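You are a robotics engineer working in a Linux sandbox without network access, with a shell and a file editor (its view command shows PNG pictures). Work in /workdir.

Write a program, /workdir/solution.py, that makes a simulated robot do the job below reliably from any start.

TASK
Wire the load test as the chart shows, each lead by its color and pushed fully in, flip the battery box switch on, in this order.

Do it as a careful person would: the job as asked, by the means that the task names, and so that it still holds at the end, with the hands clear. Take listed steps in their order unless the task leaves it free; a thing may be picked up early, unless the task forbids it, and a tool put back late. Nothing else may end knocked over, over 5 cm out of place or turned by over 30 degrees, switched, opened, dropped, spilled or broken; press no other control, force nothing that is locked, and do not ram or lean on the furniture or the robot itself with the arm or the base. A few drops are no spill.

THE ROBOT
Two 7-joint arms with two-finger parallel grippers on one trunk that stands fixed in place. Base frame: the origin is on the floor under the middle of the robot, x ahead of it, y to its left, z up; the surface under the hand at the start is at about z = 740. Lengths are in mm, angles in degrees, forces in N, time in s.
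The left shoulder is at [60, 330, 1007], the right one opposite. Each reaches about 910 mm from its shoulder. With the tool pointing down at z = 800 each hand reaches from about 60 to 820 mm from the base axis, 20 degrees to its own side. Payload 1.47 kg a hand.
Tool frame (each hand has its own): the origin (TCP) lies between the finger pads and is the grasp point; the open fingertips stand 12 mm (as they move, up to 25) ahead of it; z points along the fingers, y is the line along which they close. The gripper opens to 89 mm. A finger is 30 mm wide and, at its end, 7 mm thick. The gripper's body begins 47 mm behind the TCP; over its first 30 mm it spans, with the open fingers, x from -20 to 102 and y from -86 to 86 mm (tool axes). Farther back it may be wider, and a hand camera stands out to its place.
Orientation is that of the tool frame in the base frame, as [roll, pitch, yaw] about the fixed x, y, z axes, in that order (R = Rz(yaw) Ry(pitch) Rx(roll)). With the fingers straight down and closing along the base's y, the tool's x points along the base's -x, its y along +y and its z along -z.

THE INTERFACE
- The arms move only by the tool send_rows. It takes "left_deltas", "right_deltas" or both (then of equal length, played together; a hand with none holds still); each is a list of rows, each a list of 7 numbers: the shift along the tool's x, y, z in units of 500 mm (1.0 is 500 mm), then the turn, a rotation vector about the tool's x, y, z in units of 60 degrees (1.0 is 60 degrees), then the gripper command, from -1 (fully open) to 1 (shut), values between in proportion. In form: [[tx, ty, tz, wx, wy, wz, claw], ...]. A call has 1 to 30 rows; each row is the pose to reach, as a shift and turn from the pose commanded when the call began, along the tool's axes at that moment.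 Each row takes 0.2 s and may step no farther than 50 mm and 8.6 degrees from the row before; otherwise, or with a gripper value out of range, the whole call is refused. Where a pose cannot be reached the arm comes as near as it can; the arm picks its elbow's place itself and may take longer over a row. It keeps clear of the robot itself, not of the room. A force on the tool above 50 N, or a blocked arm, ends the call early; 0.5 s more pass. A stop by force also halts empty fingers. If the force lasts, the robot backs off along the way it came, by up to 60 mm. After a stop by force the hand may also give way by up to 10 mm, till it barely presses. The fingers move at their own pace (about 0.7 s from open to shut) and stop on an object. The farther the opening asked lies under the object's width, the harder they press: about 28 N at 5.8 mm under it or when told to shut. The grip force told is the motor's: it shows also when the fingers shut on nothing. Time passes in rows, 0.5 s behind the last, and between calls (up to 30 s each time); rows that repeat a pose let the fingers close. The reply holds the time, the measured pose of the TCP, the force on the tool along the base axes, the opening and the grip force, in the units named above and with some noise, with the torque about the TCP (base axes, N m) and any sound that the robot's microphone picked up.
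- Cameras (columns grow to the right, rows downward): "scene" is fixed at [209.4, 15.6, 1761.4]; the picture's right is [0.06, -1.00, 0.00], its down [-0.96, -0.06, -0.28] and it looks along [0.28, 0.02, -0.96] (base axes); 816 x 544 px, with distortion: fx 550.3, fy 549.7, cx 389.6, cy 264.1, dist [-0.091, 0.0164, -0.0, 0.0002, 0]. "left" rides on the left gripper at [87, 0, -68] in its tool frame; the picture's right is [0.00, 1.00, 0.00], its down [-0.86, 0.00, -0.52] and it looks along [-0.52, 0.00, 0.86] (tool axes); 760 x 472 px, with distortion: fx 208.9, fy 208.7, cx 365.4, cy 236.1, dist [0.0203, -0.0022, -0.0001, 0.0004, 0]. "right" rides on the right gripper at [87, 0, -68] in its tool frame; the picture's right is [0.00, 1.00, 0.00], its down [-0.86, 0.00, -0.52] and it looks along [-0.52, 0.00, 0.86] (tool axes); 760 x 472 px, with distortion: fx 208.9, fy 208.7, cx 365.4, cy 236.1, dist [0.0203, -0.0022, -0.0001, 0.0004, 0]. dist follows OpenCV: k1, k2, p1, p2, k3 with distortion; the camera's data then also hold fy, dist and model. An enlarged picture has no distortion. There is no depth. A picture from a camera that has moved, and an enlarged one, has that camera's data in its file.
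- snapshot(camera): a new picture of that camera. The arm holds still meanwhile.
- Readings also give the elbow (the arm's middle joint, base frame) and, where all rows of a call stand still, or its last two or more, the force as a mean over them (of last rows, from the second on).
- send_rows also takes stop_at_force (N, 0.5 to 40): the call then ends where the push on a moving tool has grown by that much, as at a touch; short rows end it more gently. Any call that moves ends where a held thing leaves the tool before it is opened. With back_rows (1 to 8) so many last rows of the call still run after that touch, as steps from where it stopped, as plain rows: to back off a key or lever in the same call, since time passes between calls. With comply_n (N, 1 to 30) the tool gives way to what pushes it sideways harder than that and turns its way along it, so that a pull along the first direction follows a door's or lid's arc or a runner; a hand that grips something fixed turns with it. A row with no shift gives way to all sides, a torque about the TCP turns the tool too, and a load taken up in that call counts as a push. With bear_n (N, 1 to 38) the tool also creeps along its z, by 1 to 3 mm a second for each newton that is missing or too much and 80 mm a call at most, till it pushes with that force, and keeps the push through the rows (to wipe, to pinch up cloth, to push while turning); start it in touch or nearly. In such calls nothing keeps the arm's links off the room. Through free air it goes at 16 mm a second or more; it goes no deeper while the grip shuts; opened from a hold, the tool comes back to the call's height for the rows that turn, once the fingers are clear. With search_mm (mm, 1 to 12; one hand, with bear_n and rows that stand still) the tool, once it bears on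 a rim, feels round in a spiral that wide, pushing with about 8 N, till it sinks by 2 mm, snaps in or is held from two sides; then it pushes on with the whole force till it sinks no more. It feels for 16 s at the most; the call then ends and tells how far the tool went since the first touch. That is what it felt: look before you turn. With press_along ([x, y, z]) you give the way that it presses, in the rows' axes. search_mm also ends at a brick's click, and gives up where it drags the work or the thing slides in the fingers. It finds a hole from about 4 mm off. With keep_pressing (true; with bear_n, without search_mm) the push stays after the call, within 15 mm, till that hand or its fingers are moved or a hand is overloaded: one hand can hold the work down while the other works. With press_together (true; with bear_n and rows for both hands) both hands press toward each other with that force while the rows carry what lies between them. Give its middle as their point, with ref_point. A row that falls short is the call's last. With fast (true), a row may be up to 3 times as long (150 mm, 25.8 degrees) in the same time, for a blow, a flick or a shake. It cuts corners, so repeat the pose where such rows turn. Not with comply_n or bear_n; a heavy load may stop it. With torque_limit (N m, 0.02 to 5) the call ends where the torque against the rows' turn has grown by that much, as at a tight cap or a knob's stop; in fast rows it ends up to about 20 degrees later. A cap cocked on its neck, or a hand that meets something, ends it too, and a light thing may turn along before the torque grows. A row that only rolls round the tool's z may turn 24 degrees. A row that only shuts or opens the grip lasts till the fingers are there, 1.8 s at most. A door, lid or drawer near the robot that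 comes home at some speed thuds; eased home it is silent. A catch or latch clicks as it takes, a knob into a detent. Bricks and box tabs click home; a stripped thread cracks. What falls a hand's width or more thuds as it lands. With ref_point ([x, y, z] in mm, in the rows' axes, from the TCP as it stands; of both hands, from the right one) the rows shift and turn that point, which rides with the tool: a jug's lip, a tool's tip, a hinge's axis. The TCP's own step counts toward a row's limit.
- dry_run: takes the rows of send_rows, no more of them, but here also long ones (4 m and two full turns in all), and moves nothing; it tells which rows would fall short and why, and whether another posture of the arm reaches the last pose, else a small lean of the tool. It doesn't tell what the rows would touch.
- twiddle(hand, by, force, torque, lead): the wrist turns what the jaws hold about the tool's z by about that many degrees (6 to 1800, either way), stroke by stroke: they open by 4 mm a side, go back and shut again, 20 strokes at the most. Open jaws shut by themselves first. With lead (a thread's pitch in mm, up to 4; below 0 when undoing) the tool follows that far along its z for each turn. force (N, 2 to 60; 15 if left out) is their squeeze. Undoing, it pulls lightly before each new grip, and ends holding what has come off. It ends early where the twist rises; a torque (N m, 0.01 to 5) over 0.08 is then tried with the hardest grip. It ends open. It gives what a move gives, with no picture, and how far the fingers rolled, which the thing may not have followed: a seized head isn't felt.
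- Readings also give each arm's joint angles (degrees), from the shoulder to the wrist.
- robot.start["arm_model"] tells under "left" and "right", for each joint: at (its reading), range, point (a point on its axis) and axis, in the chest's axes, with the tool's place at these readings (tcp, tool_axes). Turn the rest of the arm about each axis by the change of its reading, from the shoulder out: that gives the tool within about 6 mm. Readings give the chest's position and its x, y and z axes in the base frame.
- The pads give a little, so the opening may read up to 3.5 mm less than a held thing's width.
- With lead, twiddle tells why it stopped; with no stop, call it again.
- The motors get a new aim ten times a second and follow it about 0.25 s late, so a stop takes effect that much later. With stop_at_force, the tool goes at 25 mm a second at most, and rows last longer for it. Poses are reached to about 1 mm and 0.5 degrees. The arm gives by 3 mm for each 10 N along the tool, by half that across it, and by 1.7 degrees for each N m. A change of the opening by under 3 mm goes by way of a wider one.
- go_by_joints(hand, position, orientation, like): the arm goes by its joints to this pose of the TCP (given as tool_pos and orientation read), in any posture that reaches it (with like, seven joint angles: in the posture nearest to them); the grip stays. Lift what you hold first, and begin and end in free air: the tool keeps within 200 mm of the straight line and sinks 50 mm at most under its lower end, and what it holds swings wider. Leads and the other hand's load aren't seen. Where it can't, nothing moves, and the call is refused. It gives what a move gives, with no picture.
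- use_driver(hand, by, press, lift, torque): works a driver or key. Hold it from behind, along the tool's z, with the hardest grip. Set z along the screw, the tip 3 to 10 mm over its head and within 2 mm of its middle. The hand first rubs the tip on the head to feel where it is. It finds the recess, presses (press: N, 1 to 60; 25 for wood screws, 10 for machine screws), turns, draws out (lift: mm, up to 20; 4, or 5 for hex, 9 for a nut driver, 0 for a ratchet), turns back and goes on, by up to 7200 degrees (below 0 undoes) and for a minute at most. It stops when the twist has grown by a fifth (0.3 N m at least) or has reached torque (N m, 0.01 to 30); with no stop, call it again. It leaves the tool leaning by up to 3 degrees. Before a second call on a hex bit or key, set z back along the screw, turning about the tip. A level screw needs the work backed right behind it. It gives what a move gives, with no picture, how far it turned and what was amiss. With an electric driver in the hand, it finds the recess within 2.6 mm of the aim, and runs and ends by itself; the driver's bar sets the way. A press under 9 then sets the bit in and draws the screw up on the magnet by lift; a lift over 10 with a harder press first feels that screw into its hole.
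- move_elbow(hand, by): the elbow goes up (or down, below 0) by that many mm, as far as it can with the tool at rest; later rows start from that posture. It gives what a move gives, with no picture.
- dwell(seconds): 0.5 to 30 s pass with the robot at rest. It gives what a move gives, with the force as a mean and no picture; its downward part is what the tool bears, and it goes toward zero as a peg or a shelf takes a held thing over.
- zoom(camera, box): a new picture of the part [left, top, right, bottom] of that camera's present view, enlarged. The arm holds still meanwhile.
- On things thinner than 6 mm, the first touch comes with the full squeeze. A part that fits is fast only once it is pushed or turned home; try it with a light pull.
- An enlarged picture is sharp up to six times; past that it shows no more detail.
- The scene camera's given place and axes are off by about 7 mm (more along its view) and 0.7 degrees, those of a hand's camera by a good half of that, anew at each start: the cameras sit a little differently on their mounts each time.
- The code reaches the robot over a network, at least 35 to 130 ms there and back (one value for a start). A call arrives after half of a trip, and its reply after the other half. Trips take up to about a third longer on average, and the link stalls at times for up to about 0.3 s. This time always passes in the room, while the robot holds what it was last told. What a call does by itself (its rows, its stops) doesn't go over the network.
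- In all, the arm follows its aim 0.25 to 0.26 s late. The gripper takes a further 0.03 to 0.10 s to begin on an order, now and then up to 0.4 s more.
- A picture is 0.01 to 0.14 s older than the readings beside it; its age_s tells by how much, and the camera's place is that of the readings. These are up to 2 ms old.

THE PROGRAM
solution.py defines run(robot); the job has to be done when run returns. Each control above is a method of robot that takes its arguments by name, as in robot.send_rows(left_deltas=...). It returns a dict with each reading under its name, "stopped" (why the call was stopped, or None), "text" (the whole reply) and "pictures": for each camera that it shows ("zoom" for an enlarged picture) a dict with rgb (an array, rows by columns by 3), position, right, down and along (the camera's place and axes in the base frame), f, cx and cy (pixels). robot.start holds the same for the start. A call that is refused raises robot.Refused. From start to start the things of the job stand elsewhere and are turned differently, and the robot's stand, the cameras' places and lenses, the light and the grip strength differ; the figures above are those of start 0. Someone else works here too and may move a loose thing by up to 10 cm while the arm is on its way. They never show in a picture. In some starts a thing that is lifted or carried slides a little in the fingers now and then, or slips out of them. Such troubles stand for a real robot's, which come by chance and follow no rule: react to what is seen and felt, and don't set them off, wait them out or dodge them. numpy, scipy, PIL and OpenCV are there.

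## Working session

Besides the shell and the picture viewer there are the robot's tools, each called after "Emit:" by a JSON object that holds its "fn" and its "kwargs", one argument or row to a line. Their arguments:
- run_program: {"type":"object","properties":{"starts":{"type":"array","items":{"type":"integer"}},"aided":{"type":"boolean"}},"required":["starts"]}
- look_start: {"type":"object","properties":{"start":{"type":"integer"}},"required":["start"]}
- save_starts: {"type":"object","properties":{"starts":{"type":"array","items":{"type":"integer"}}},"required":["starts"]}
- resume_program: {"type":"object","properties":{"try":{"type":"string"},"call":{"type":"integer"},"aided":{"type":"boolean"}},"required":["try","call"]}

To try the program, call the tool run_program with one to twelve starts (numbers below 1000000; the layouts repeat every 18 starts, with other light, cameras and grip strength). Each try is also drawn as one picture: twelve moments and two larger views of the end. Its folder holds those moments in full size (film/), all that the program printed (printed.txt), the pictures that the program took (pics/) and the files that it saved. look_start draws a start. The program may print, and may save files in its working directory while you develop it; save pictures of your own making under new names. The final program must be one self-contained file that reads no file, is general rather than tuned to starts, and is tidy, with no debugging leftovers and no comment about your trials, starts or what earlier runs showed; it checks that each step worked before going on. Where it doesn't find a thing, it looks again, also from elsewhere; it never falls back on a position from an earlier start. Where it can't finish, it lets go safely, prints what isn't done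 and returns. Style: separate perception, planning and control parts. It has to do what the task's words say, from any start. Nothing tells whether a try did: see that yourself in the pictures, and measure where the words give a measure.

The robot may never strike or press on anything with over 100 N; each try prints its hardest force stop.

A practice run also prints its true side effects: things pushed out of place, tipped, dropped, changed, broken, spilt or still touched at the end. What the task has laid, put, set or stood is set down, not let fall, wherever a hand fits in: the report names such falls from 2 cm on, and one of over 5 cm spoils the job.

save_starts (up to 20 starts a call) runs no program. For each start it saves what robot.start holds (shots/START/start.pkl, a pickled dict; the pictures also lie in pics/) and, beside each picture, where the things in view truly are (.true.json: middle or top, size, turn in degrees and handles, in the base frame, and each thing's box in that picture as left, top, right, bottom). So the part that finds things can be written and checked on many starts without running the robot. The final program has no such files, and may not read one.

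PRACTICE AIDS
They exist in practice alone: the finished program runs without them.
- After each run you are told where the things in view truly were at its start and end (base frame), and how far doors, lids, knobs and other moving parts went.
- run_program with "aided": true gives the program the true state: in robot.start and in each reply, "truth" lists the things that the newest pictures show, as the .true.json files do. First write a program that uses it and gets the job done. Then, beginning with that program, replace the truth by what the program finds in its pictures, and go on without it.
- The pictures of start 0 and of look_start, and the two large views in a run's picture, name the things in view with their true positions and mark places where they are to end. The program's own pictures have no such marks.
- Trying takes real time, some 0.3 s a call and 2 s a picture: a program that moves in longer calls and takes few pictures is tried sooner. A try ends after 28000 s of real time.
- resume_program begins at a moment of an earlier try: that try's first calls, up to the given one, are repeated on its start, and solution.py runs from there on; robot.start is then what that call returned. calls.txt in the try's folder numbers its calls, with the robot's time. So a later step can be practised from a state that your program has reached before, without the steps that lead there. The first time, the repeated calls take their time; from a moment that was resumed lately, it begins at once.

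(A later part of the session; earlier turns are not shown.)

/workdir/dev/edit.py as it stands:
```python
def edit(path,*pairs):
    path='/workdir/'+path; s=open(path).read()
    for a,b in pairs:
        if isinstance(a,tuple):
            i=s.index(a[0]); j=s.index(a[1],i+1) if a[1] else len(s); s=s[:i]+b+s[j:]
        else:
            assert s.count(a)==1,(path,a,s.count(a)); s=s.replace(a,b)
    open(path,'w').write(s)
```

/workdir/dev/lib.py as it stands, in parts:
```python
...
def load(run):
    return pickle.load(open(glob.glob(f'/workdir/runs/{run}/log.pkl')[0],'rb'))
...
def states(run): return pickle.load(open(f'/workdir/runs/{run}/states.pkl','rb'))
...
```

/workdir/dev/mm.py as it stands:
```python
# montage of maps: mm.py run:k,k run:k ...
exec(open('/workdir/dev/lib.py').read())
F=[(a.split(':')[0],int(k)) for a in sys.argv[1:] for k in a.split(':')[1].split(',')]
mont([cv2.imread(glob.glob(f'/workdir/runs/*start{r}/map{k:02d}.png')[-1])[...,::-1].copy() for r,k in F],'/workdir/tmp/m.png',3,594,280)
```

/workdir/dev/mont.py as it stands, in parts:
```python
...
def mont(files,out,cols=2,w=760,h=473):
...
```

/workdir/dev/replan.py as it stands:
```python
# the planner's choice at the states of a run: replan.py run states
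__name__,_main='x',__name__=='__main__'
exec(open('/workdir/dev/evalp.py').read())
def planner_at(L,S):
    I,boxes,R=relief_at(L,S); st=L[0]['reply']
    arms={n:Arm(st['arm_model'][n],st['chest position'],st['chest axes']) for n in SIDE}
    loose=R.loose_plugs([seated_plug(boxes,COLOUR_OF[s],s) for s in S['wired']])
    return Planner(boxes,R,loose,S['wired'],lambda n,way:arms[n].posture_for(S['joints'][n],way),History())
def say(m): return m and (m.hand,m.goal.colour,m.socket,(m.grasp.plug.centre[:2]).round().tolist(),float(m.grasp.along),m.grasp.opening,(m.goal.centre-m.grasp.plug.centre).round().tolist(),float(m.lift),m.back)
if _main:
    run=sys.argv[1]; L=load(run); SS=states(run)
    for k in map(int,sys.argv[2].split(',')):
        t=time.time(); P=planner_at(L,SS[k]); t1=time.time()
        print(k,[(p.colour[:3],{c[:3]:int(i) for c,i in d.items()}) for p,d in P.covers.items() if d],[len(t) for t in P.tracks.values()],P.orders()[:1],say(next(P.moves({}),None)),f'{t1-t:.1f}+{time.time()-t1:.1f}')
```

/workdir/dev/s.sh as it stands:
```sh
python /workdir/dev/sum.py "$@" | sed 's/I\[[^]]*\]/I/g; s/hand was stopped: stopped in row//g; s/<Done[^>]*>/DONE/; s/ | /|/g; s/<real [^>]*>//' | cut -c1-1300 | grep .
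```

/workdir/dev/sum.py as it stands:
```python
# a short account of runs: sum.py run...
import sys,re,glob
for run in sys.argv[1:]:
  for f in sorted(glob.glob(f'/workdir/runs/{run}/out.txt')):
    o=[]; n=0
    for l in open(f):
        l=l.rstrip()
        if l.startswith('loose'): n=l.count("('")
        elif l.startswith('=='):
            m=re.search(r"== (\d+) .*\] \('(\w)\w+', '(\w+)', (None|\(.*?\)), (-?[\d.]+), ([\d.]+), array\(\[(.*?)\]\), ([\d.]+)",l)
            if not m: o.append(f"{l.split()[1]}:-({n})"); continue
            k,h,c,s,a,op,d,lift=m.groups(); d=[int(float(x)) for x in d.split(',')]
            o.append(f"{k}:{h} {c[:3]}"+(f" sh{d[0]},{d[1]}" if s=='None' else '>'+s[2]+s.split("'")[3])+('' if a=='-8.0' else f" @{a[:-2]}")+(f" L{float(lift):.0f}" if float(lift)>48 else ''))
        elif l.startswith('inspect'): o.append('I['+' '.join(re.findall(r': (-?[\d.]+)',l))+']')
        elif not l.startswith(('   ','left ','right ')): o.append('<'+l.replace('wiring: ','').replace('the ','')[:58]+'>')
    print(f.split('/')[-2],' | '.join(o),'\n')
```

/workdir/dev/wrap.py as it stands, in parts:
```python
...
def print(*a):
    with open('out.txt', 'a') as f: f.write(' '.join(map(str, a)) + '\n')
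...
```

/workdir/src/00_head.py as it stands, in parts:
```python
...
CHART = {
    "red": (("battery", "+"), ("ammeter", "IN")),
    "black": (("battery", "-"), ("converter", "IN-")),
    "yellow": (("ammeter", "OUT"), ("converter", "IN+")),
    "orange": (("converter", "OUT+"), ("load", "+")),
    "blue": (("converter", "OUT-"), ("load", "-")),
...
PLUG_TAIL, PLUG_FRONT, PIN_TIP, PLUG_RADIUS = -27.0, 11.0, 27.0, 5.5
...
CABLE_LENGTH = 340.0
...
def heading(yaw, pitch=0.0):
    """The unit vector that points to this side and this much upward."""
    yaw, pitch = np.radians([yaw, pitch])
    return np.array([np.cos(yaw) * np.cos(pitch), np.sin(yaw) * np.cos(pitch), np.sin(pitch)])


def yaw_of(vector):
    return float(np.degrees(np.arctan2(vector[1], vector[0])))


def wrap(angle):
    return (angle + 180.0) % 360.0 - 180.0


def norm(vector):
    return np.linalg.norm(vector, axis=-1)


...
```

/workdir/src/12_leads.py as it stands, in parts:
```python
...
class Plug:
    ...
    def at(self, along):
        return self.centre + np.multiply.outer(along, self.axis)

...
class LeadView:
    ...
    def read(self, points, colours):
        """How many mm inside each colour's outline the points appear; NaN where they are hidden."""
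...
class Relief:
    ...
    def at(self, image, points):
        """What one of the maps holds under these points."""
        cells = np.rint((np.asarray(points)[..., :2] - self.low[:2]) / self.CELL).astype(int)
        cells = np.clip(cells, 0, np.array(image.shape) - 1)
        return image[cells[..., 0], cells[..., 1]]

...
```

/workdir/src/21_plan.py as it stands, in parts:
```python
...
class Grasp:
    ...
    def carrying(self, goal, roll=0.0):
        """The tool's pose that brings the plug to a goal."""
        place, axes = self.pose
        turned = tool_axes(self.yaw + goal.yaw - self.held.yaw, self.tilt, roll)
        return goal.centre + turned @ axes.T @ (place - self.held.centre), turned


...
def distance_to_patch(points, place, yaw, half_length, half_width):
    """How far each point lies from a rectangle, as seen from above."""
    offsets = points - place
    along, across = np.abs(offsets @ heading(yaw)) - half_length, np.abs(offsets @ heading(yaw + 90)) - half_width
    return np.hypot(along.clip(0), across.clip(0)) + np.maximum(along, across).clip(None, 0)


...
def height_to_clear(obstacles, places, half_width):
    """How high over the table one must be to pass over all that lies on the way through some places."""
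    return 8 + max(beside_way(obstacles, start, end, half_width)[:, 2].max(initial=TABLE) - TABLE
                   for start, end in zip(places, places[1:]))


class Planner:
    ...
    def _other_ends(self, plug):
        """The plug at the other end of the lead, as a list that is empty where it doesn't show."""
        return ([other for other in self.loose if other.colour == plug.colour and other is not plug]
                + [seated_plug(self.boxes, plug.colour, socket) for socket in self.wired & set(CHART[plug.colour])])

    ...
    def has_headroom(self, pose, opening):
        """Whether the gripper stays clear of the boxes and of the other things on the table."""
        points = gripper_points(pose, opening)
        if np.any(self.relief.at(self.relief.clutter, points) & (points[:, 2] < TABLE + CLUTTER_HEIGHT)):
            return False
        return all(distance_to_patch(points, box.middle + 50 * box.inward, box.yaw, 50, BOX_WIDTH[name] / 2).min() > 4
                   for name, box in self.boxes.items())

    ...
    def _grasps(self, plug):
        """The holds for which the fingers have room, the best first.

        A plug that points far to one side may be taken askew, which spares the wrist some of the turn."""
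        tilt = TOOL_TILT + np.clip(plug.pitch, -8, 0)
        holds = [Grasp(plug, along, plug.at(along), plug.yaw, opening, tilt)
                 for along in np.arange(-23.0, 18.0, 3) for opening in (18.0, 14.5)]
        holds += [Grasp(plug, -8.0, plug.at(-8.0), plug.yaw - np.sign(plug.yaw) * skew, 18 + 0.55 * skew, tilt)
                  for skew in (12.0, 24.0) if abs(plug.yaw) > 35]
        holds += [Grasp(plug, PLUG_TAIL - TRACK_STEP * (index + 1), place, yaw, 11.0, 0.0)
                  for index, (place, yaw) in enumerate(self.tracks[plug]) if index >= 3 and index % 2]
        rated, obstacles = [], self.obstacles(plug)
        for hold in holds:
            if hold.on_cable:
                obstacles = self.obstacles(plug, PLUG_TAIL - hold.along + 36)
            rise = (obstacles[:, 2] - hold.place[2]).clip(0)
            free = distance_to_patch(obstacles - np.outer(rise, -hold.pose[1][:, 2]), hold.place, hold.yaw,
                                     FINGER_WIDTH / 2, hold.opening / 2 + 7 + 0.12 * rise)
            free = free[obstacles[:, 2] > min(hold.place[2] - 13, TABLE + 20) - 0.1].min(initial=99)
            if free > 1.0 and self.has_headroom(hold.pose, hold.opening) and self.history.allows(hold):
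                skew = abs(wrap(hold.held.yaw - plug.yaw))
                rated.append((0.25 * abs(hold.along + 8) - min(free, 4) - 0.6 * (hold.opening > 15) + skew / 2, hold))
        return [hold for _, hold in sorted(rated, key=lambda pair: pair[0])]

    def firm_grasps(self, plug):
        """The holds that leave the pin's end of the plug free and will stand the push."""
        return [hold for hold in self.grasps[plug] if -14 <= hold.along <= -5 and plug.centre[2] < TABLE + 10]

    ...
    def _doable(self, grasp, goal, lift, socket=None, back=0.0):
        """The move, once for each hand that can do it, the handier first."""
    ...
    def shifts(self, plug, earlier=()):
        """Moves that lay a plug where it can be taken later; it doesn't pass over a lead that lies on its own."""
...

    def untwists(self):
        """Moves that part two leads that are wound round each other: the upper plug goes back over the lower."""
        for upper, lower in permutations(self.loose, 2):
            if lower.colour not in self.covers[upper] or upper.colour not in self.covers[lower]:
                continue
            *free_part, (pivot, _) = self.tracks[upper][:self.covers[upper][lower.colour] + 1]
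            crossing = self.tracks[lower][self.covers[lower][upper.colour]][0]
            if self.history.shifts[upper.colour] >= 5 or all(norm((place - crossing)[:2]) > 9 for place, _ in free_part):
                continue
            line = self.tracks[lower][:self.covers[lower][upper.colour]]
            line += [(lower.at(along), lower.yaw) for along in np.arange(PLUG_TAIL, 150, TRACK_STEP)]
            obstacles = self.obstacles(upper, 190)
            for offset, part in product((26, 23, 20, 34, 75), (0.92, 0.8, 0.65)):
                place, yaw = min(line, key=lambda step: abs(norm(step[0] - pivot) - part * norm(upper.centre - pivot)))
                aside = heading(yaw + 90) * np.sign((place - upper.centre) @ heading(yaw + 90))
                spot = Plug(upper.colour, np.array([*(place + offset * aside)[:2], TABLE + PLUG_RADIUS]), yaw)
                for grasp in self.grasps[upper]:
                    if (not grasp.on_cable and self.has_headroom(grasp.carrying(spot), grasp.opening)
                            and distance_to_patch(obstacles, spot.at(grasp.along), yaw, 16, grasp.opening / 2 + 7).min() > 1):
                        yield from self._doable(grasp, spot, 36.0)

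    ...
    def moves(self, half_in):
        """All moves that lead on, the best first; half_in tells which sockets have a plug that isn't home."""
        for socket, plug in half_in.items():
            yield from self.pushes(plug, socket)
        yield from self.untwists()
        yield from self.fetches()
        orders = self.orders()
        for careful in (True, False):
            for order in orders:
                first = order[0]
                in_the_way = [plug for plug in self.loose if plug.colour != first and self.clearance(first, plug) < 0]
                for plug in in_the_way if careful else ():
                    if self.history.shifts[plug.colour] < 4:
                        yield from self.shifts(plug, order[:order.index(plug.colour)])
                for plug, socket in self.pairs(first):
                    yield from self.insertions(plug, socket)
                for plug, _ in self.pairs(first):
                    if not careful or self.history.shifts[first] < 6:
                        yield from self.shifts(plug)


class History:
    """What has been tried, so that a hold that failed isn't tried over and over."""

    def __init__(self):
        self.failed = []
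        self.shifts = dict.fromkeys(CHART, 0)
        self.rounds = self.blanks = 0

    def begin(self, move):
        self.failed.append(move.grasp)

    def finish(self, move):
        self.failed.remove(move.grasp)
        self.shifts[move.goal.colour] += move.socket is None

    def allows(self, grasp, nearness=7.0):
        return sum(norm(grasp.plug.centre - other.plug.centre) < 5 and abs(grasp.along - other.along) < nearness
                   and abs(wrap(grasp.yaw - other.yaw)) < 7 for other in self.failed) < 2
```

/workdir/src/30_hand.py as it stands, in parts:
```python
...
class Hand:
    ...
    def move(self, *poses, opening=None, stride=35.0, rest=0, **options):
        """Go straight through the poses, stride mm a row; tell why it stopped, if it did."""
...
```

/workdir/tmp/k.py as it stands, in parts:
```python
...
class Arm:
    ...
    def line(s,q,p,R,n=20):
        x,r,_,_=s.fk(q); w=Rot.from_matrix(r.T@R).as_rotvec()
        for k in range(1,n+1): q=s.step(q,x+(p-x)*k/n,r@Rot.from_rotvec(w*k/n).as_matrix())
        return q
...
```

```bash
cd /workdir && cp -r src tmp/src_017 && cat > tmp/e.py <<'E'
exec(open('dev/edit.py').read())
edit('src/21_plan.py',
('''        for upper, lower in permutations(self.loose, 2):
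            if lower''','''        unwired = [plug for plug in self.loose if not self.wired & set(CHART[plug.colour])]
        for upper, lower in permutations(unwired, 2):
            if lower'''),
('''place, yaw, 11.0, 0.0)
                  for index''','''place, wrap(2 * yaw) / 2, 11.0, 0.0)
                  for index'''),
('''    def untwists(self):''','''    def tugs(self, plug, highest):
        """Moves that draw a plug out of a heap by its cable, where no surer way is left."""
        obstacles, rated = self.obstacles(plug, 190), []
        fixed = [end.at(PLUG_TAIL) for end in self._other_ends(plug) if end not in self.loose]
        holds = [hold for hold in self.grasps[plug] if hold.on_cable]
        for grasp, yaw, reach in product(holds, range(0, 360, 20), (50, 90, 130, 170, 210)):
            length, place = PLUG_TAIL - grasp.along, grasp.place + reach * heading(yaw)
            toward = plug.at(PLUG_TAIL) - place
            if (norm(toward) < length + 25 or self.relief.at(self.relief.room, place) < 35
                    or any(norm(place - tail) > CABLE_LENGTH - length - 45 for tail in fixed)):
                continue
            drawn = place + heading(yaw_of(toward)) * (length - PLUG_TAIL)
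            free = distance_to_patch(obstacles, drawn, yaw_of(toward), 28, 16).min()
            cost = 3 * max(0, 15 - free) + max(0, abs(yaw_of(toward)) - 45) / 2 + (reach + length) / 10
            rated.append((cost, grasp, place))
        for _, grasp, place in sorted(rated, key=lambda choice: choice[0]):
            goal = replace(plug, centre=plug.centre + place - grasp.place)
            lift = height_to_clear(obstacles, [grasp.place, place], 19)
            if lift <= highest and self.has_headroom(grasp.carrying(goal), grasp.opening):
                yield from self._doable(grasp, goal, lift)

    def untwists(self):'''),
('''                        yield from self.shifts(plug, order[:order.index(plug.colour)])
''','''                        yield from self.shifts(plug, order[:order.index(plug.colour)])
                        yield from () if self.firm_grasps(plug) else self.tugs(plug, 9)
'''),
('''                        yield from self.shifts(plug)

''','''                        yield from self.shifts(plug)
        for highest, plug in product((9, 60), sorted(self.loose, key=lambda plug: self.history.shifts[plug.colour])):
            yield from self.tugs(plug, highest)

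'''))
E
python tmp/e.py && time python dev/replan.py 017_start93 2,3,7,11
```

```text
2 [('bla', {'yel': 29}), ('yel', {'bla': 27}), ('blu', {'red': 23})] [47, 47, 47, 47, 47, 47, 47, 37, 43] [('black', 'orange', 'blue', 'red', 'yellow')] ('right', 'black', ('converter', 'IN-'), [417.0, 84.0], -8.0, 18.0, [84.0, -83.0, 36.0], 42.0, 0.0) 6.9+0.0
3 [('yel', {'bla': 2}), ('blu', {'red': 23})] [47, 47, 47, 47, 47, 47, 47, 37, 43] [('black', 'orange', 'blue', 'red', 'yellow')] ('right', 'blue', None, [355.0, -104.0], -8.0, 18.0, [-69.0, -104.0, 0.0], 18.0, 0.0) 7.1+0.1
7 [('bla', {'yel': 33}), ('yel', {'bla': 2}), ('blu', {'red': 25})] [47, 47, 47, 47, 47, 31, 39] [('red', 'black', 'yellow', 'blue')] ('left', 'red', ('battery', '+'), [371.0, 13.0], -8.0, 18.0, [97.0, 233.0, 36.0], 42.0, 0.0) 8.6+0.2
11 [('bla', {'red': 27}), ('yel', {'bla': 1, 'red': 24})] [47, 47, 47] [('black', 'yellow')] ('left', 'black', None, [390.0, 265.0], -99.0, 11.0, [38.0, -32.0, 0.0], 8.0, 0.0) 7.3+0.2
real	0m31.316s
user	0m31.669s
sys	0m0.916s
```

```bash
cd /workdir && cat > dev/showplan.py <<'E'
# draws the holds and the chosen move: showplan.py run states
__name__='y'
exec(open('/workdir/dev/replan.py').read())
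COL=dict(red=(255,0,0),black=(0,0,0),yellow=(220,200,0),orange=(255,130,0),blue=(0,60,255))
def show(P,move):
    R=P.relief; im=np.full(R.points.shape,255,np.uint8); im[R.room<=0]=200
    for c in ['black','red','yellow','orange','blue']: im[(R.girth[c]>0.2)&(R.room>2)]=COL[c]
    px=lambda p:tuple(int(round(v)) for v in ((np.asarray(p)[:2]-R.low[:2])/R.CELL)[::-1])
    for p in P.loose:
        for g in P.grasps[p]: cv2.circle(im,px(g.place),2,(0,200,0),-1)
    if move:
        g=move.grasp; e=g.carrying(move.goal); cv2.line(im,px(g.place),px(e[0]+e[1][:,2]*21),(255,0,255),1)
    return im[::-1,::-1].copy()
run=sys.argv[1]; L=load(run); SS=states(run); ims=[]
for k in map(int,sys.argv[2].split(',')):
    P=planner_at(L,SS[k]); m=next(P.moves({}),None); print(k,say(m)); ims.append(show(P,m))
    for p in P.loose:
        if not P.firm_grasps(p): print('  ',p.colour,p.centre.round(),len(P.grasps[p]),say(next(P.tugs(p,9),None)),say(next(P.tugs(p,60),None)))
mont(ims,'/workdir/tmp/m.png',3,594,280)
E
python dev/showplan.py 017_start93 3,7,11
```

```text
3 ('right', 'blue', None, [355.0, -104.0], -8.0, 18.0, [-69.0, -104.0, 0.0], 18.0, 0.0)
   black [388. 264. 746.] 3 None ('left', 'black', None, [388.0, 264.0], -131.0, 11.0, [-25.0, -43.0, 0.0], 48.5, 0.0)
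   yellow [381. 280. 746.] 21 ('left', 'yellow', None, [381.0, 280.0], -43.0, 11.0, [-69.0, 58.0, 0.0], 8.0, 0.0) ('left', 'yellow', None, [381.0, 280.0], -43.0, 11.0, [-69.0, 58.0, 0.0], 8.0, 0.0)
   blue [373. -55. 746.] 11 ('right', 'blue', None, [373.0, -55.0], -51.0, 11.0, [-47.0, 17.0, 0.0], 8.0, 0.0) ('right', 'blue', None, [373.0, -55.0], -51.0, 11.0, [-85.0, 147.0, 0.0], 10.0, 0.0)
7 ('left', 'red', ('battery', '+'), [371.0, 13.0], -8.0, 18.0, [97.0, 233.0, 36.0], 42.0, 0.0)
   black [389. 265. 746.] 3 None ('left', 'black', None, [389.0, 265.0], -131.0, 11.0, [-25.0, -43.0, 0.0], 48.5, 0.0)
   yellow [381. 280. 746.] 18 ('left', 'yellow', None, [381.0, 280.0], -67.0, 11.0, [-69.0, 58.0, 0.0], 8.0, 0.0) ('left', 'yellow', None, [381.0, 280.0], -67.0, 11.0, [-69.0, 58.0, 0.0], 8.0, 0.0)
   blue [373. -57. 746.] 10 ('right', 'blue', None, [373.0, -57.0], -59.0, 11.0, [-47.0, 17.0, 0.0], 8.0, 0.0) ('left', 'blue', None, [373.0, -57.0], -67.0, 11.0, [-85.0, 147.0, 0.0], 10.0, 0.0)
11 ('left', 'black', None, [390.0, 265.0], -99.0, 11.0, [38.0, -32.0, 0.0], 8.0, 0.0)
   black [390. 265. 746.] 2 ('left', 'black', None, [390.0, 265.0], -99.0, 11.0, [38.0, -32.0, 0.0], 8.0, 0.0) ('left', 'black', None, [390.0, 265.0], -107.0, 11.0, [65.0, -113.0, 0.0], 48.5, 0.0)
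   yellow [407. 234. 746.] 6 ('left', 'yellow', None, [407.0, 234.0], -163.0, 11.0, [-36.0, -207.0, 0.0], 8.0, 0.0) ('left', 'yellow', None, [407.0, 234.0], -163.0, 11.0, [-36.0, -207.0, 0.0], 8.0, 0.0)
   yellow [381. 281. 746.] 21 ('left', 'yellow', None, [381.0, 281.0], -43.0, 11.0, [-69.0, 58.0, 0.0], 8.0, 0.0) ('left', 'yellow', None, [381.0, 281.0], -43.0, 11.0, [-69.0, 58.0, 0.0], 8.0, 0.0)
```

View /workdir/tmp/m.png

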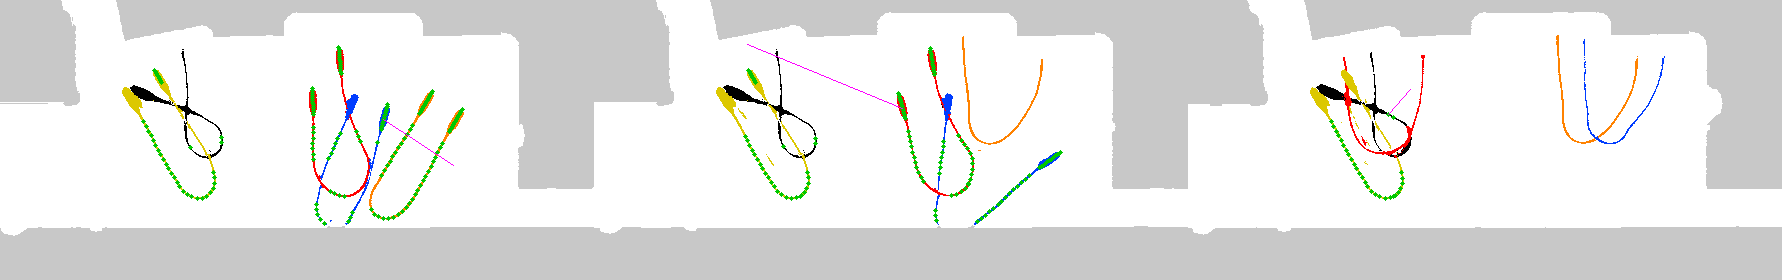

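```bash
cd /workdir && cat > tmp/e.py <<'E'
exec(open('dev/edit.py').read())
edit('src/21_plan.py',
(('    def tugs(self, plug, highest):','    def untwists(self):'),'''    def _pulls(self, plug, obstacles):
        """Holds on a plug's cable, each with a place to take it to, and a cost for where the plug would end."""
        fixed = [end.at(PLUG_TAIL) for end in self._other_ends(plug) if end not in self.loose]
        holds = [hold for hold in self.grasps[plug] if hold.on_cable]
        for grasp, yaw, reach in product(holds, range(0, 360, 20), range(50, 211, 40)):
            length, place = PLUG_TAIL - grasp.along, grasp.place + reach * heading(yaw)
            toward = plug.at(PLUG_TAIL) - place
            if (norm(toward) > length + 25 and self.relief.at(self.relief.room, place) > 35
                    and all(norm(place - tail) < CABLE_LENGTH - length - 45 for tail in fixed)):
                drawn = place + heading(yaw_of(toward)) * (length - PLUG_TAIL)
                free = distance_to_patch(obstacles, drawn, yaw_of(toward), 28, 16).min()
                yield (3 * max(0, 15 - free) + max(0, abs(yaw_of(toward)) - 45) / 2 + (reach + length) / 20
                       + 10 * self.history.shifts[plug.colour]), grasp, place

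    def tugs(self, plugs, highest):
        """Moves that draw one of these plugs out of a heap by its cable, where no surer way is left."""
        obstacles = {plug: self.obstacles(plug, 190) for plug in plugs}
        pulls = [pull for plug in plugs for pull in self._pulls(plug, obstacles[plug])]
        for _, grasp, place in sorted(pulls, key=lambda pull: pull[0]):
            goal = replace(grasp.plug, centre=grasp.plug.centre + place - grasp.place)
            lift = height_to_clear(obstacles[grasp.plug], [grasp.place, place], 19)
            if lift <= highest and self.has_headroom(grasp.carrying(goal), grasp.opening):
                yield from self._doable(grasp, goal, lift)

'''),
('''                        yield from () if self.firm_grasps(plug) else self.tugs(plug, 9)
''','''                        yield from self.tugs([] if self.firm_grasps(plug) else [plug], 9)
'''),
(('        for highest, plug in product((9, 60)','\n\nclass History'),'''        for highest in (9, 60):
            yield from self.tugs(self.loose, highest)
'''))
E
python tmp/e.py && sed -i 's/P.tugs(p,9)/P.tugs([p],9)/;s/P.tugs(p,60)/P.tugs([p],60)/' dev/showplan.py && python dev/replan.py 017_start93 11 && sed -n '/def tugs/,/def untwists/p' src/21_plan.py | tail -5 && python dev/resume.py 017_start93 11
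```

```text
11 [('bla', {'red': 27}), ('yel', {'bla': 1, 'red': 24})] [47, 47, 47] [('black', 'yellow')] ('left', 'yellow', None, [381.0, 281.0], -43.0, 11.0, [-69.0, 58.0, 0.0], 8.0, 0.0) 8.0+0.3
            lift = height_to_clear(obstacles[grasp.plug], [grasp.place, place], 19)
            if lift <= highest and self.has_headroom(grasp.carrying(goal), grasp.opening):
                yield from self._doable(grasp, goal, lift)

    def untwists(self):
resume at call 376
```

Emit:
{"fn": "resume_program", "kwargs": {
  "try": "017_start93",
  "call": 376,
  "aided": true
}}

```text
start 93: the program ran to its end; ended at 1149 s after 261 calls; force stops 0; side effects: none; picture: runs/018_start93/film.png
truly, at the start (base frame, mm): black banana lead middle [300.0, 117.0, 742.0]; black rig plug middle [411.0, 141.0, 745.0], turned 89.0 degrees; black rig plug middle [410.0, 89.0, 745.0], turned 89.0 degrees; red banana lead middle [332.0, -26.0, 746.0]; red rig plug middle [436.0, 16.0, 745.0], turned 100.0 degrees; red rig plug middle [445.0, -35.0, 745.0], turned 99.0 degrees; yellow banana lead middle [299.0, 200.0, 742.0]; yellow rig plug middle [381.0, 279.0, 745.0], turned 121.0 degrees; yellow rig plug middle [408.0, 234.0, 745.0], turned 121.0 degrees; orange banana lead middle [266.0, -132.0, 742.0]; orange rig plug middle [375.0, -165.0, 745.0], turned 60.0 degrees; orange rig plug middle [349.0, -210.0, 745.0], turned 60.0 degrees; blue banana lead middle [260.0, -38.0, 742.0]; blue rig plug middle [373.0, -54.0, 745.0], turned 69.0 degrees; blue rig plug middle [354.0, -102.0, 745.0], turned 69.0 degrees; battery box switch middle [508.0, 234.0, 827.0], turned to -12.0 degrees (shut -12.0, open 12.0)
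truly, at the end (base frame, mm): black banana lead middle [393.0, 91.0, 761.0]; black rig plug middle [477.0, 206.0, 782.0], turned 102.0 degrees; black rig plug middle [501.0, 2.0, 782.0], turned 90.0 degrees; red banana lead middle [367.0, 160.0, 767.0]; red rig plug middle [469.0, 246.0, 782.0], turned 102.0 degrees; red rig plug middle [470.0, 121.0, 782.0], turned 93.0 degrees; yellow banana lead middle [397.0, 5.0, 764.0]; yellow rig plug middle [501.0, -38.0, 782.0], turned 90.0 degrees; yellow rig plug middle [472.0, 82.0, 782.0], turned 92.0 degrees; orange banana lead middle [378.0, -126.0, 762.0]; orange rig plug middle [501.0, -78.0, 782.0], turned 90.0 degrees; orange rig plug middle [465.0, -197.0, 782.0], turned 91.0 degrees; blue banana lead middle [379.0, -165.0, 763.0]; blue rig plug middle [501.0, -118.0, 782.0], turned 90.0 degrees; blue rig plug middle [467.0, -237.0, 782.0], turned 91.0 degrees; battery box switch middle [508.0, 233.0, 827.0], turned to 12.0 degrees (shut -12.0, open 12.0)
truly, parts that move: battery box switch turns from -12 (shut) to 12 (open) degrees: -12 at the start, -12 to 12 on the way, 12 at the end
```

```bash
cd /workdir; sh dev/s.sh '018*' | cut -c1-900; ls runs/018_start93 | grep map; python dev/mm.py 93:0,1,2,3,4,5 2>&1 | tail -1; sed -i "s/glob.glob(f'\/workdir\/runs\/\*start{r}\/map{k:02d}.png')\[-1\]/sorted(glob.glob(f'\/workdir\/runs\/*start{r}\/map{k:02d}.png'))[-1]/" dev/mm.py; python dev/mm.py 93:0,1,2,3,4,5
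```

```text
018_start93 0:l yel sh-69,58 @-43|1:l bla>cIN- @-5 L48|<plug didn't snap in>|I|2:r bla>cIN- @-9|3:l yel sh-25,43 @-43|4:l yel sh-51,8 @-131|5:l yel>aOUT|6:l yel>cIN+|I|DONE| 
map00.png
map01.png
map02.png
map03.png
map04.png
map05.png
map06.png
```

View /workdir/tmp/m.png

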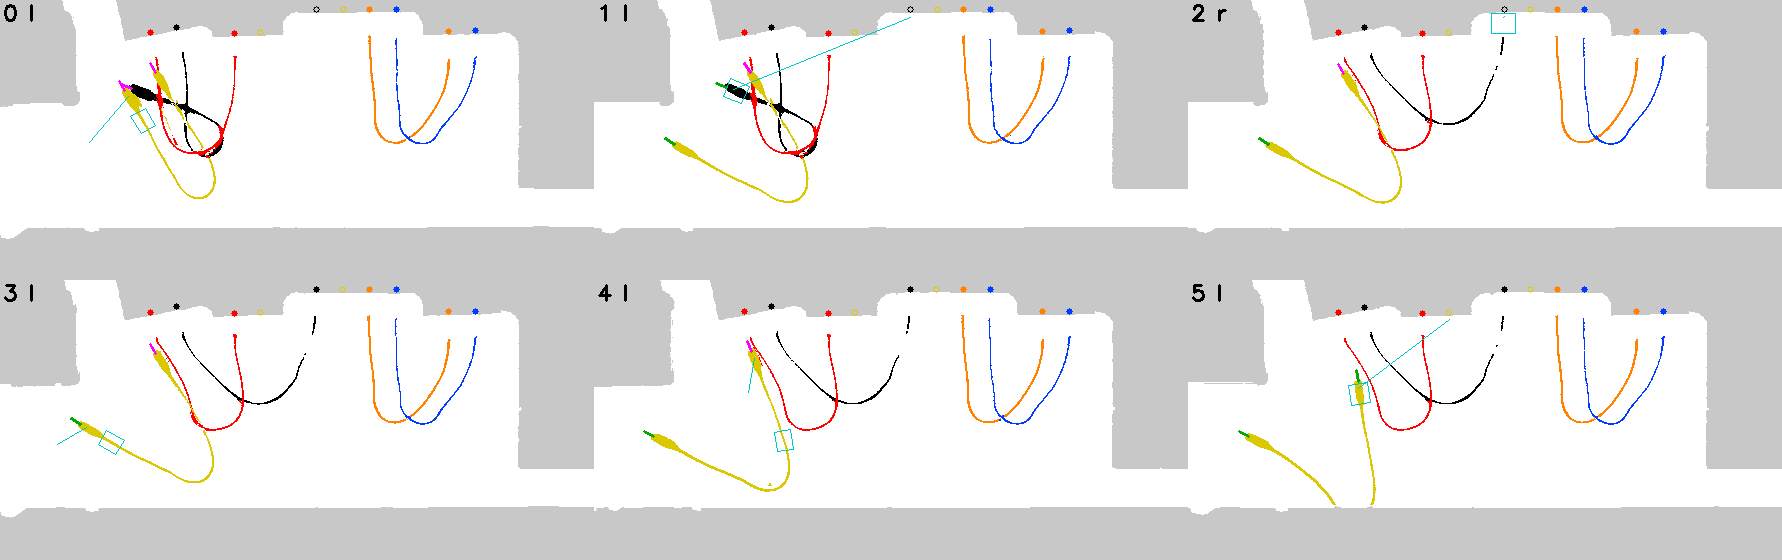

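```bash
cd /workdir && grep -n -B12 -A14 "^wiring" runs/018_start93/out.txt | grep -v "box " | cut -c1-220
```

```text
14-loose [('black', [-96.0, 251.0, 5.0], 68, -5, 0.77), ('yellow', [-183.0, 330.0, 6.0], 60, 0, 1.0), ('yellow', [-79.0, 221.0, 2.0], 30, 9, 0.89)]
15-== 1 call 53 t 779.5 [('black', 'yellow')] ('left', 'black', ('converter', 'IN-'), -5.0, 14.5, array([ 109., -266.,   37.]), 48.5, 0.0) [('black', ['red']), ('yellow', ['black', 'red'])]
16-   close (array([0.53, 1.14, 0.01]), np.float64(-1.5))
17-   touch 0.0 [-0.3 -0.8  1. ]
18-   gap 11.0 0
19-   line up [-0.6  -0.45 -0.  ] [-0.02  2.7  -0.6 ] 11.0
20-   a 9.9 [-1.98  0.36 -1.41]
21-   b 2.0 [-15.26   4.25   2.12] [] 11.0
22-   b 0.7 [-21.54   5.14   4.29] [] 11.0
23-   b -2.1 [-23.44   6.9    4.96] [] 11.0
24:wiring: the plug didn't snap in
29-inspect {('battery', '+'): -1.4, ('battery', '-'): -1.8, ('ammeter', 'IN'): -0.8, ('converter', 'IN-'): 1.0, ('converter', 'OUT+'): -0.4, ('converter', 'OUT-'): -0.4, ('load', '+'): 1.4, ('load', '-'): 0.4}
30-loose [('yellow', [-183.0, 330.0, 6.0], 60, 0, 0.99), ('yellow', [-80.0, 220.0, 6.0], 32, 0, 0.9)]
31-== 2 call 98 t 865.1 [('yellow',)] ('right', 'black', ('converter', 'IN-'), -9.0, 22.0, array([ 1., -1.,  0.]), 42.0, 0.0) []
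32-   posture [ -44.   51.   91.  120.  -57.   53. -107.] [ -45.6   48.5   97.5  115.4  -50.4   59.3 -109.5]
33-   close (array([-1.2 , -0.15,  0.  ]), np.float64(0.0))
34-   gap 10.8 0
35-   b 0.7 [-8.1  -2.96  4.32] ['heard: snap'] 10.8
```

```bash
cd /workdir && cat > tmp/e.py <<'E'
exec(open('dev/edit.py').read())
edit('src/21_plan.py',
('''        holds = [hold for hold in self.grasps[plug] if hold.on_cable]
        for grasp, yaw, reach''','''        holds = [hold for hold in self.grasps[plug] if hold.on_cable]
        reluctance = 10 * self.history.shifts[plug.colour] + 50 * bool(self.firm_grasps(plug))
        for grasp, yaw, reach'''),
('''                yield (3 * max(0, 15 - free) + max(0, abs(yaw_of(toward)) - 45) / 2 + (reach + length) / 20
                       + 10 * self.history.shifts[plug.colour]), grasp, place
''','''                cost = 3 * max(0, 15 - free) + max(0, abs(yaw_of(toward)) - 45) / 2 + (reach + length) / 20
                yield cost + reluctance, grasp, place
'''))
E
python tmp/e.py && python dev/replan.py 018_start93 0,3 && cat src/*.py dev/wrap.py > solution.py && python -c "import ast;ast.parse(open('solution.py').read())"; df -h /workdir | tail -1
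```

```text
0 [('bla', {'red': 27}), ('yel', {'bla': 2, 'red': 24})] [44, 47, 47] [('black', 'yellow')] ('left', 'yellow', None, [382.0, 281.0], -43.0, 11.0, [-69.0, 58.0, 0.0], 8.0, 0.0) 8.4+0.4
3 [] [47, 47] [('yellow',)] ('left', 'yellow', None, [305.0, 344.0], -43.0, 11.0, [-25.0, 43.0, 0.0], 8.0, 0.0) 3.2+0.3
/dev/vda        252G  8.0G   74G  10% /
```

```bash
cd /workdir && sed -i 's/\[plug\], 9)/[plug], 15)/; s/for highest in (9, 60)/for highest in (15, 60)/' src/21_plan.py && python dev/replan.py 018_start93 0,3 && cat src/*.py dev/wrap.py > solution.py
```

```text
0 [('bla', {'red': 27}), ('yel', {'bla': 2, 'red': 24})] [44, 47, 47] [('black', 'yellow')] ('left', 'yellow', None, [382.0, 281.0], -43.0, 11.0, [-69.0, 58.0, 0.0], 8.0, 0.0) 9.0+0.4
3 [] [47, 47] [('yellow',)] ('left', 'yellow', None, [407.0, 234.0], -155.0, 11.0, [-36.0, 207.0, 0.0], 13.5, 0.0) 3.5+0.3
```

```bash
cd /workdir && cat > tmp/e.py <<'E'
exec(open('dev/edit.py').read())
edit('src/21_plan.py',
(('    def _pulls(self','    def untwists(self):'),'''    def _pulls(self, plug):
        """Holds on a plug's cable, each with a shift, its height, and a cost for where the plug would end."""
        fixed = [end.at(PLUG_TAIL) for end in self._other_ends(plug) if end not in self.loose]
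        holds, obstacles = [hold for hold in self.grasps[plug] if hold.on_cable], self.obstacles(plug, 190)
        reluctance = 10 * self.history.shifts[plug.colour] + 50 * bool(self.firm_grasps(plug))
        for grasp, yaw, reach in product(holds, range(0, 360, 20), range(50, 211, 40)):
            length, place = PLUG_TAIL - grasp.along, grasp.place + reach * heading(yaw)
            toward = plug.at(PLUG_TAIL) - place
            if (norm(toward) > length + 25 and self.relief.at(self.relief.room, place) > 35
                    and all(norm(place - tail) < CABLE_LENGTH - length - 45 for tail in fixed)):
                drawn = place + heading(yaw_of(toward)) * (length - PLUG_TAIL)
                free = distance_to_patch(obstacles, drawn, yaw_of(toward), 28, 16).min()
                lift = height_to_clear(obstacles, [grasp.place, place], 19)
                cost = 3 * max(0, 15 - free) + max(0, abs(yaw_of(toward)) - 45) / 2 + (reach + length) / 20 + 2 * lift
                yield cost + reluctance, grasp, reach * heading(yaw), lift

    def tugs(self, plugs, highest=60.0):
        """Moves that draw one of these plugs out of a heap by its cable, where no surer way is left."""
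        pulls = [pull for plug in plugs for pull in self._pulls(plug)]
        for _, grasp, shift, lift in sorted(pulls, key=lambda pull: pull[0]):
            goal = replace(grasp.plug, centre=grasp.plug.centre + shift)
            if lift <= highest and self.has_headroom(grasp.carrying(goal), grasp.opening):
                yield from self._doable(grasp, goal, lift)

'''),
(('        for highest in (15, 60)','\n\nclass History'),'''        yield from self.tugs(self.loose)
'''))
E
python tmp/e.py && python dev/replan.py 018_start93 0,3 && cat src/*.py dev/wrap.py > solution.py
```

```text
0 [('bla', {'red': 27}), ('yel', {'bla': 2, 'red': 24})] [44, 47, 47] [('black', 'yellow')] ('left', 'yellow', None, [382.0, 281.0], -43.0, 11.0, [-69.0, 58.0, 0.0], 8.0, 0.0) 8.4+0.5
3 [] [47, 47] [('yellow',)] ('left', 'yellow', None, [407.0, 234.0], -155.0, 11.0, [-36.0, 207.0, 0.0], 13.5, 0.0) 2.9+0.3
```

```bash
cd /workdir && sed -i 's/self.relief.at(self.relief.room, place) > 35/self.relief.at(self.relief.room, place) > 20/' src/21_plan.py && python dev/replan.py 018_start93 3 && cat src/*.py dev/wrap.py > solution.py
```

```text
3 [] [47, 47] [('yellow',)] ('left', 'yellow', None, [407.0, 234.0], -155.0, 11.0, [-36.0, 207.0, 0.0], 13.5, 0.0) 2.9+0.3
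```

```bash
cd /workdir && cat > tmp/t.py <<'E'
__name__='y'
exec(open('/workdir/dev/replan.py').read())
run='018_start93'; L=load(run); P=planner_at(L,states(run)[3])
p=[p for p in P.loose if not P.firm_grasps(p)][0]
print([(g.along,g.place.round().tolist()) for g in P.grasps[p]],P.relief.edge)
Q=sorted(P._pulls(p),key=lambda q:q[0])
for c,g,s,l in Q[:8]: print(round(c),g.along,s.round(),l)
print()
for c,g,s,l in [q for q in Q if q[3]<9][:8]: print(round(c),g.along,s.round(),l)
E
python tmp/t.py
```

```text
[(-155.0, [273.0, 157.0, 742.0]), (-163.0, [266.0, 156.0, 742.0]), (-171.0, [258.0, 155.0, 742.0]), (-179.0, [250.0, 155.0, 742.0]), (-187.0, [242.0, 156.0, 742.0]), (-195.0, [235.0, 160.0, 742.0]), (-203.0, [229.0, 166.0, 742.0])] 185.28360150605943
44 -155.0 [-36. 207.   0.] 13.5
44 -163.0 [-36. 207.   0.] 13.5
45 -171.0 [-36. 207.   0.] 13.5
45 -179.0 [-36. 207.   0.] 13.5
46 -187.0 [-36. 207.   0.] 13.5
79 -155.0 [ -23. -128.    0.] 8.0
84 -155.0 [ -36. -207.    0.] 8.0
84 -155.0 [-65. 113.   0.] 13.5

79 -155.0 [ -23. -128.    0.] 8.0
84 -155.0 [ -36. -207.    0.] 8.0
85 -163.0 [ -23. -128.    0.] 8.0
86 -155.0 [-50.   0.   0.] 8.0
86 -171.0 [-47. -17.   0.] 8.0
86 -163.0 [-50.   0.   0.] 8.0
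86 -163.0 [-47. -17.   0.] 8.0
87 -171.0 [-50.   0.   0.] 8.0
```

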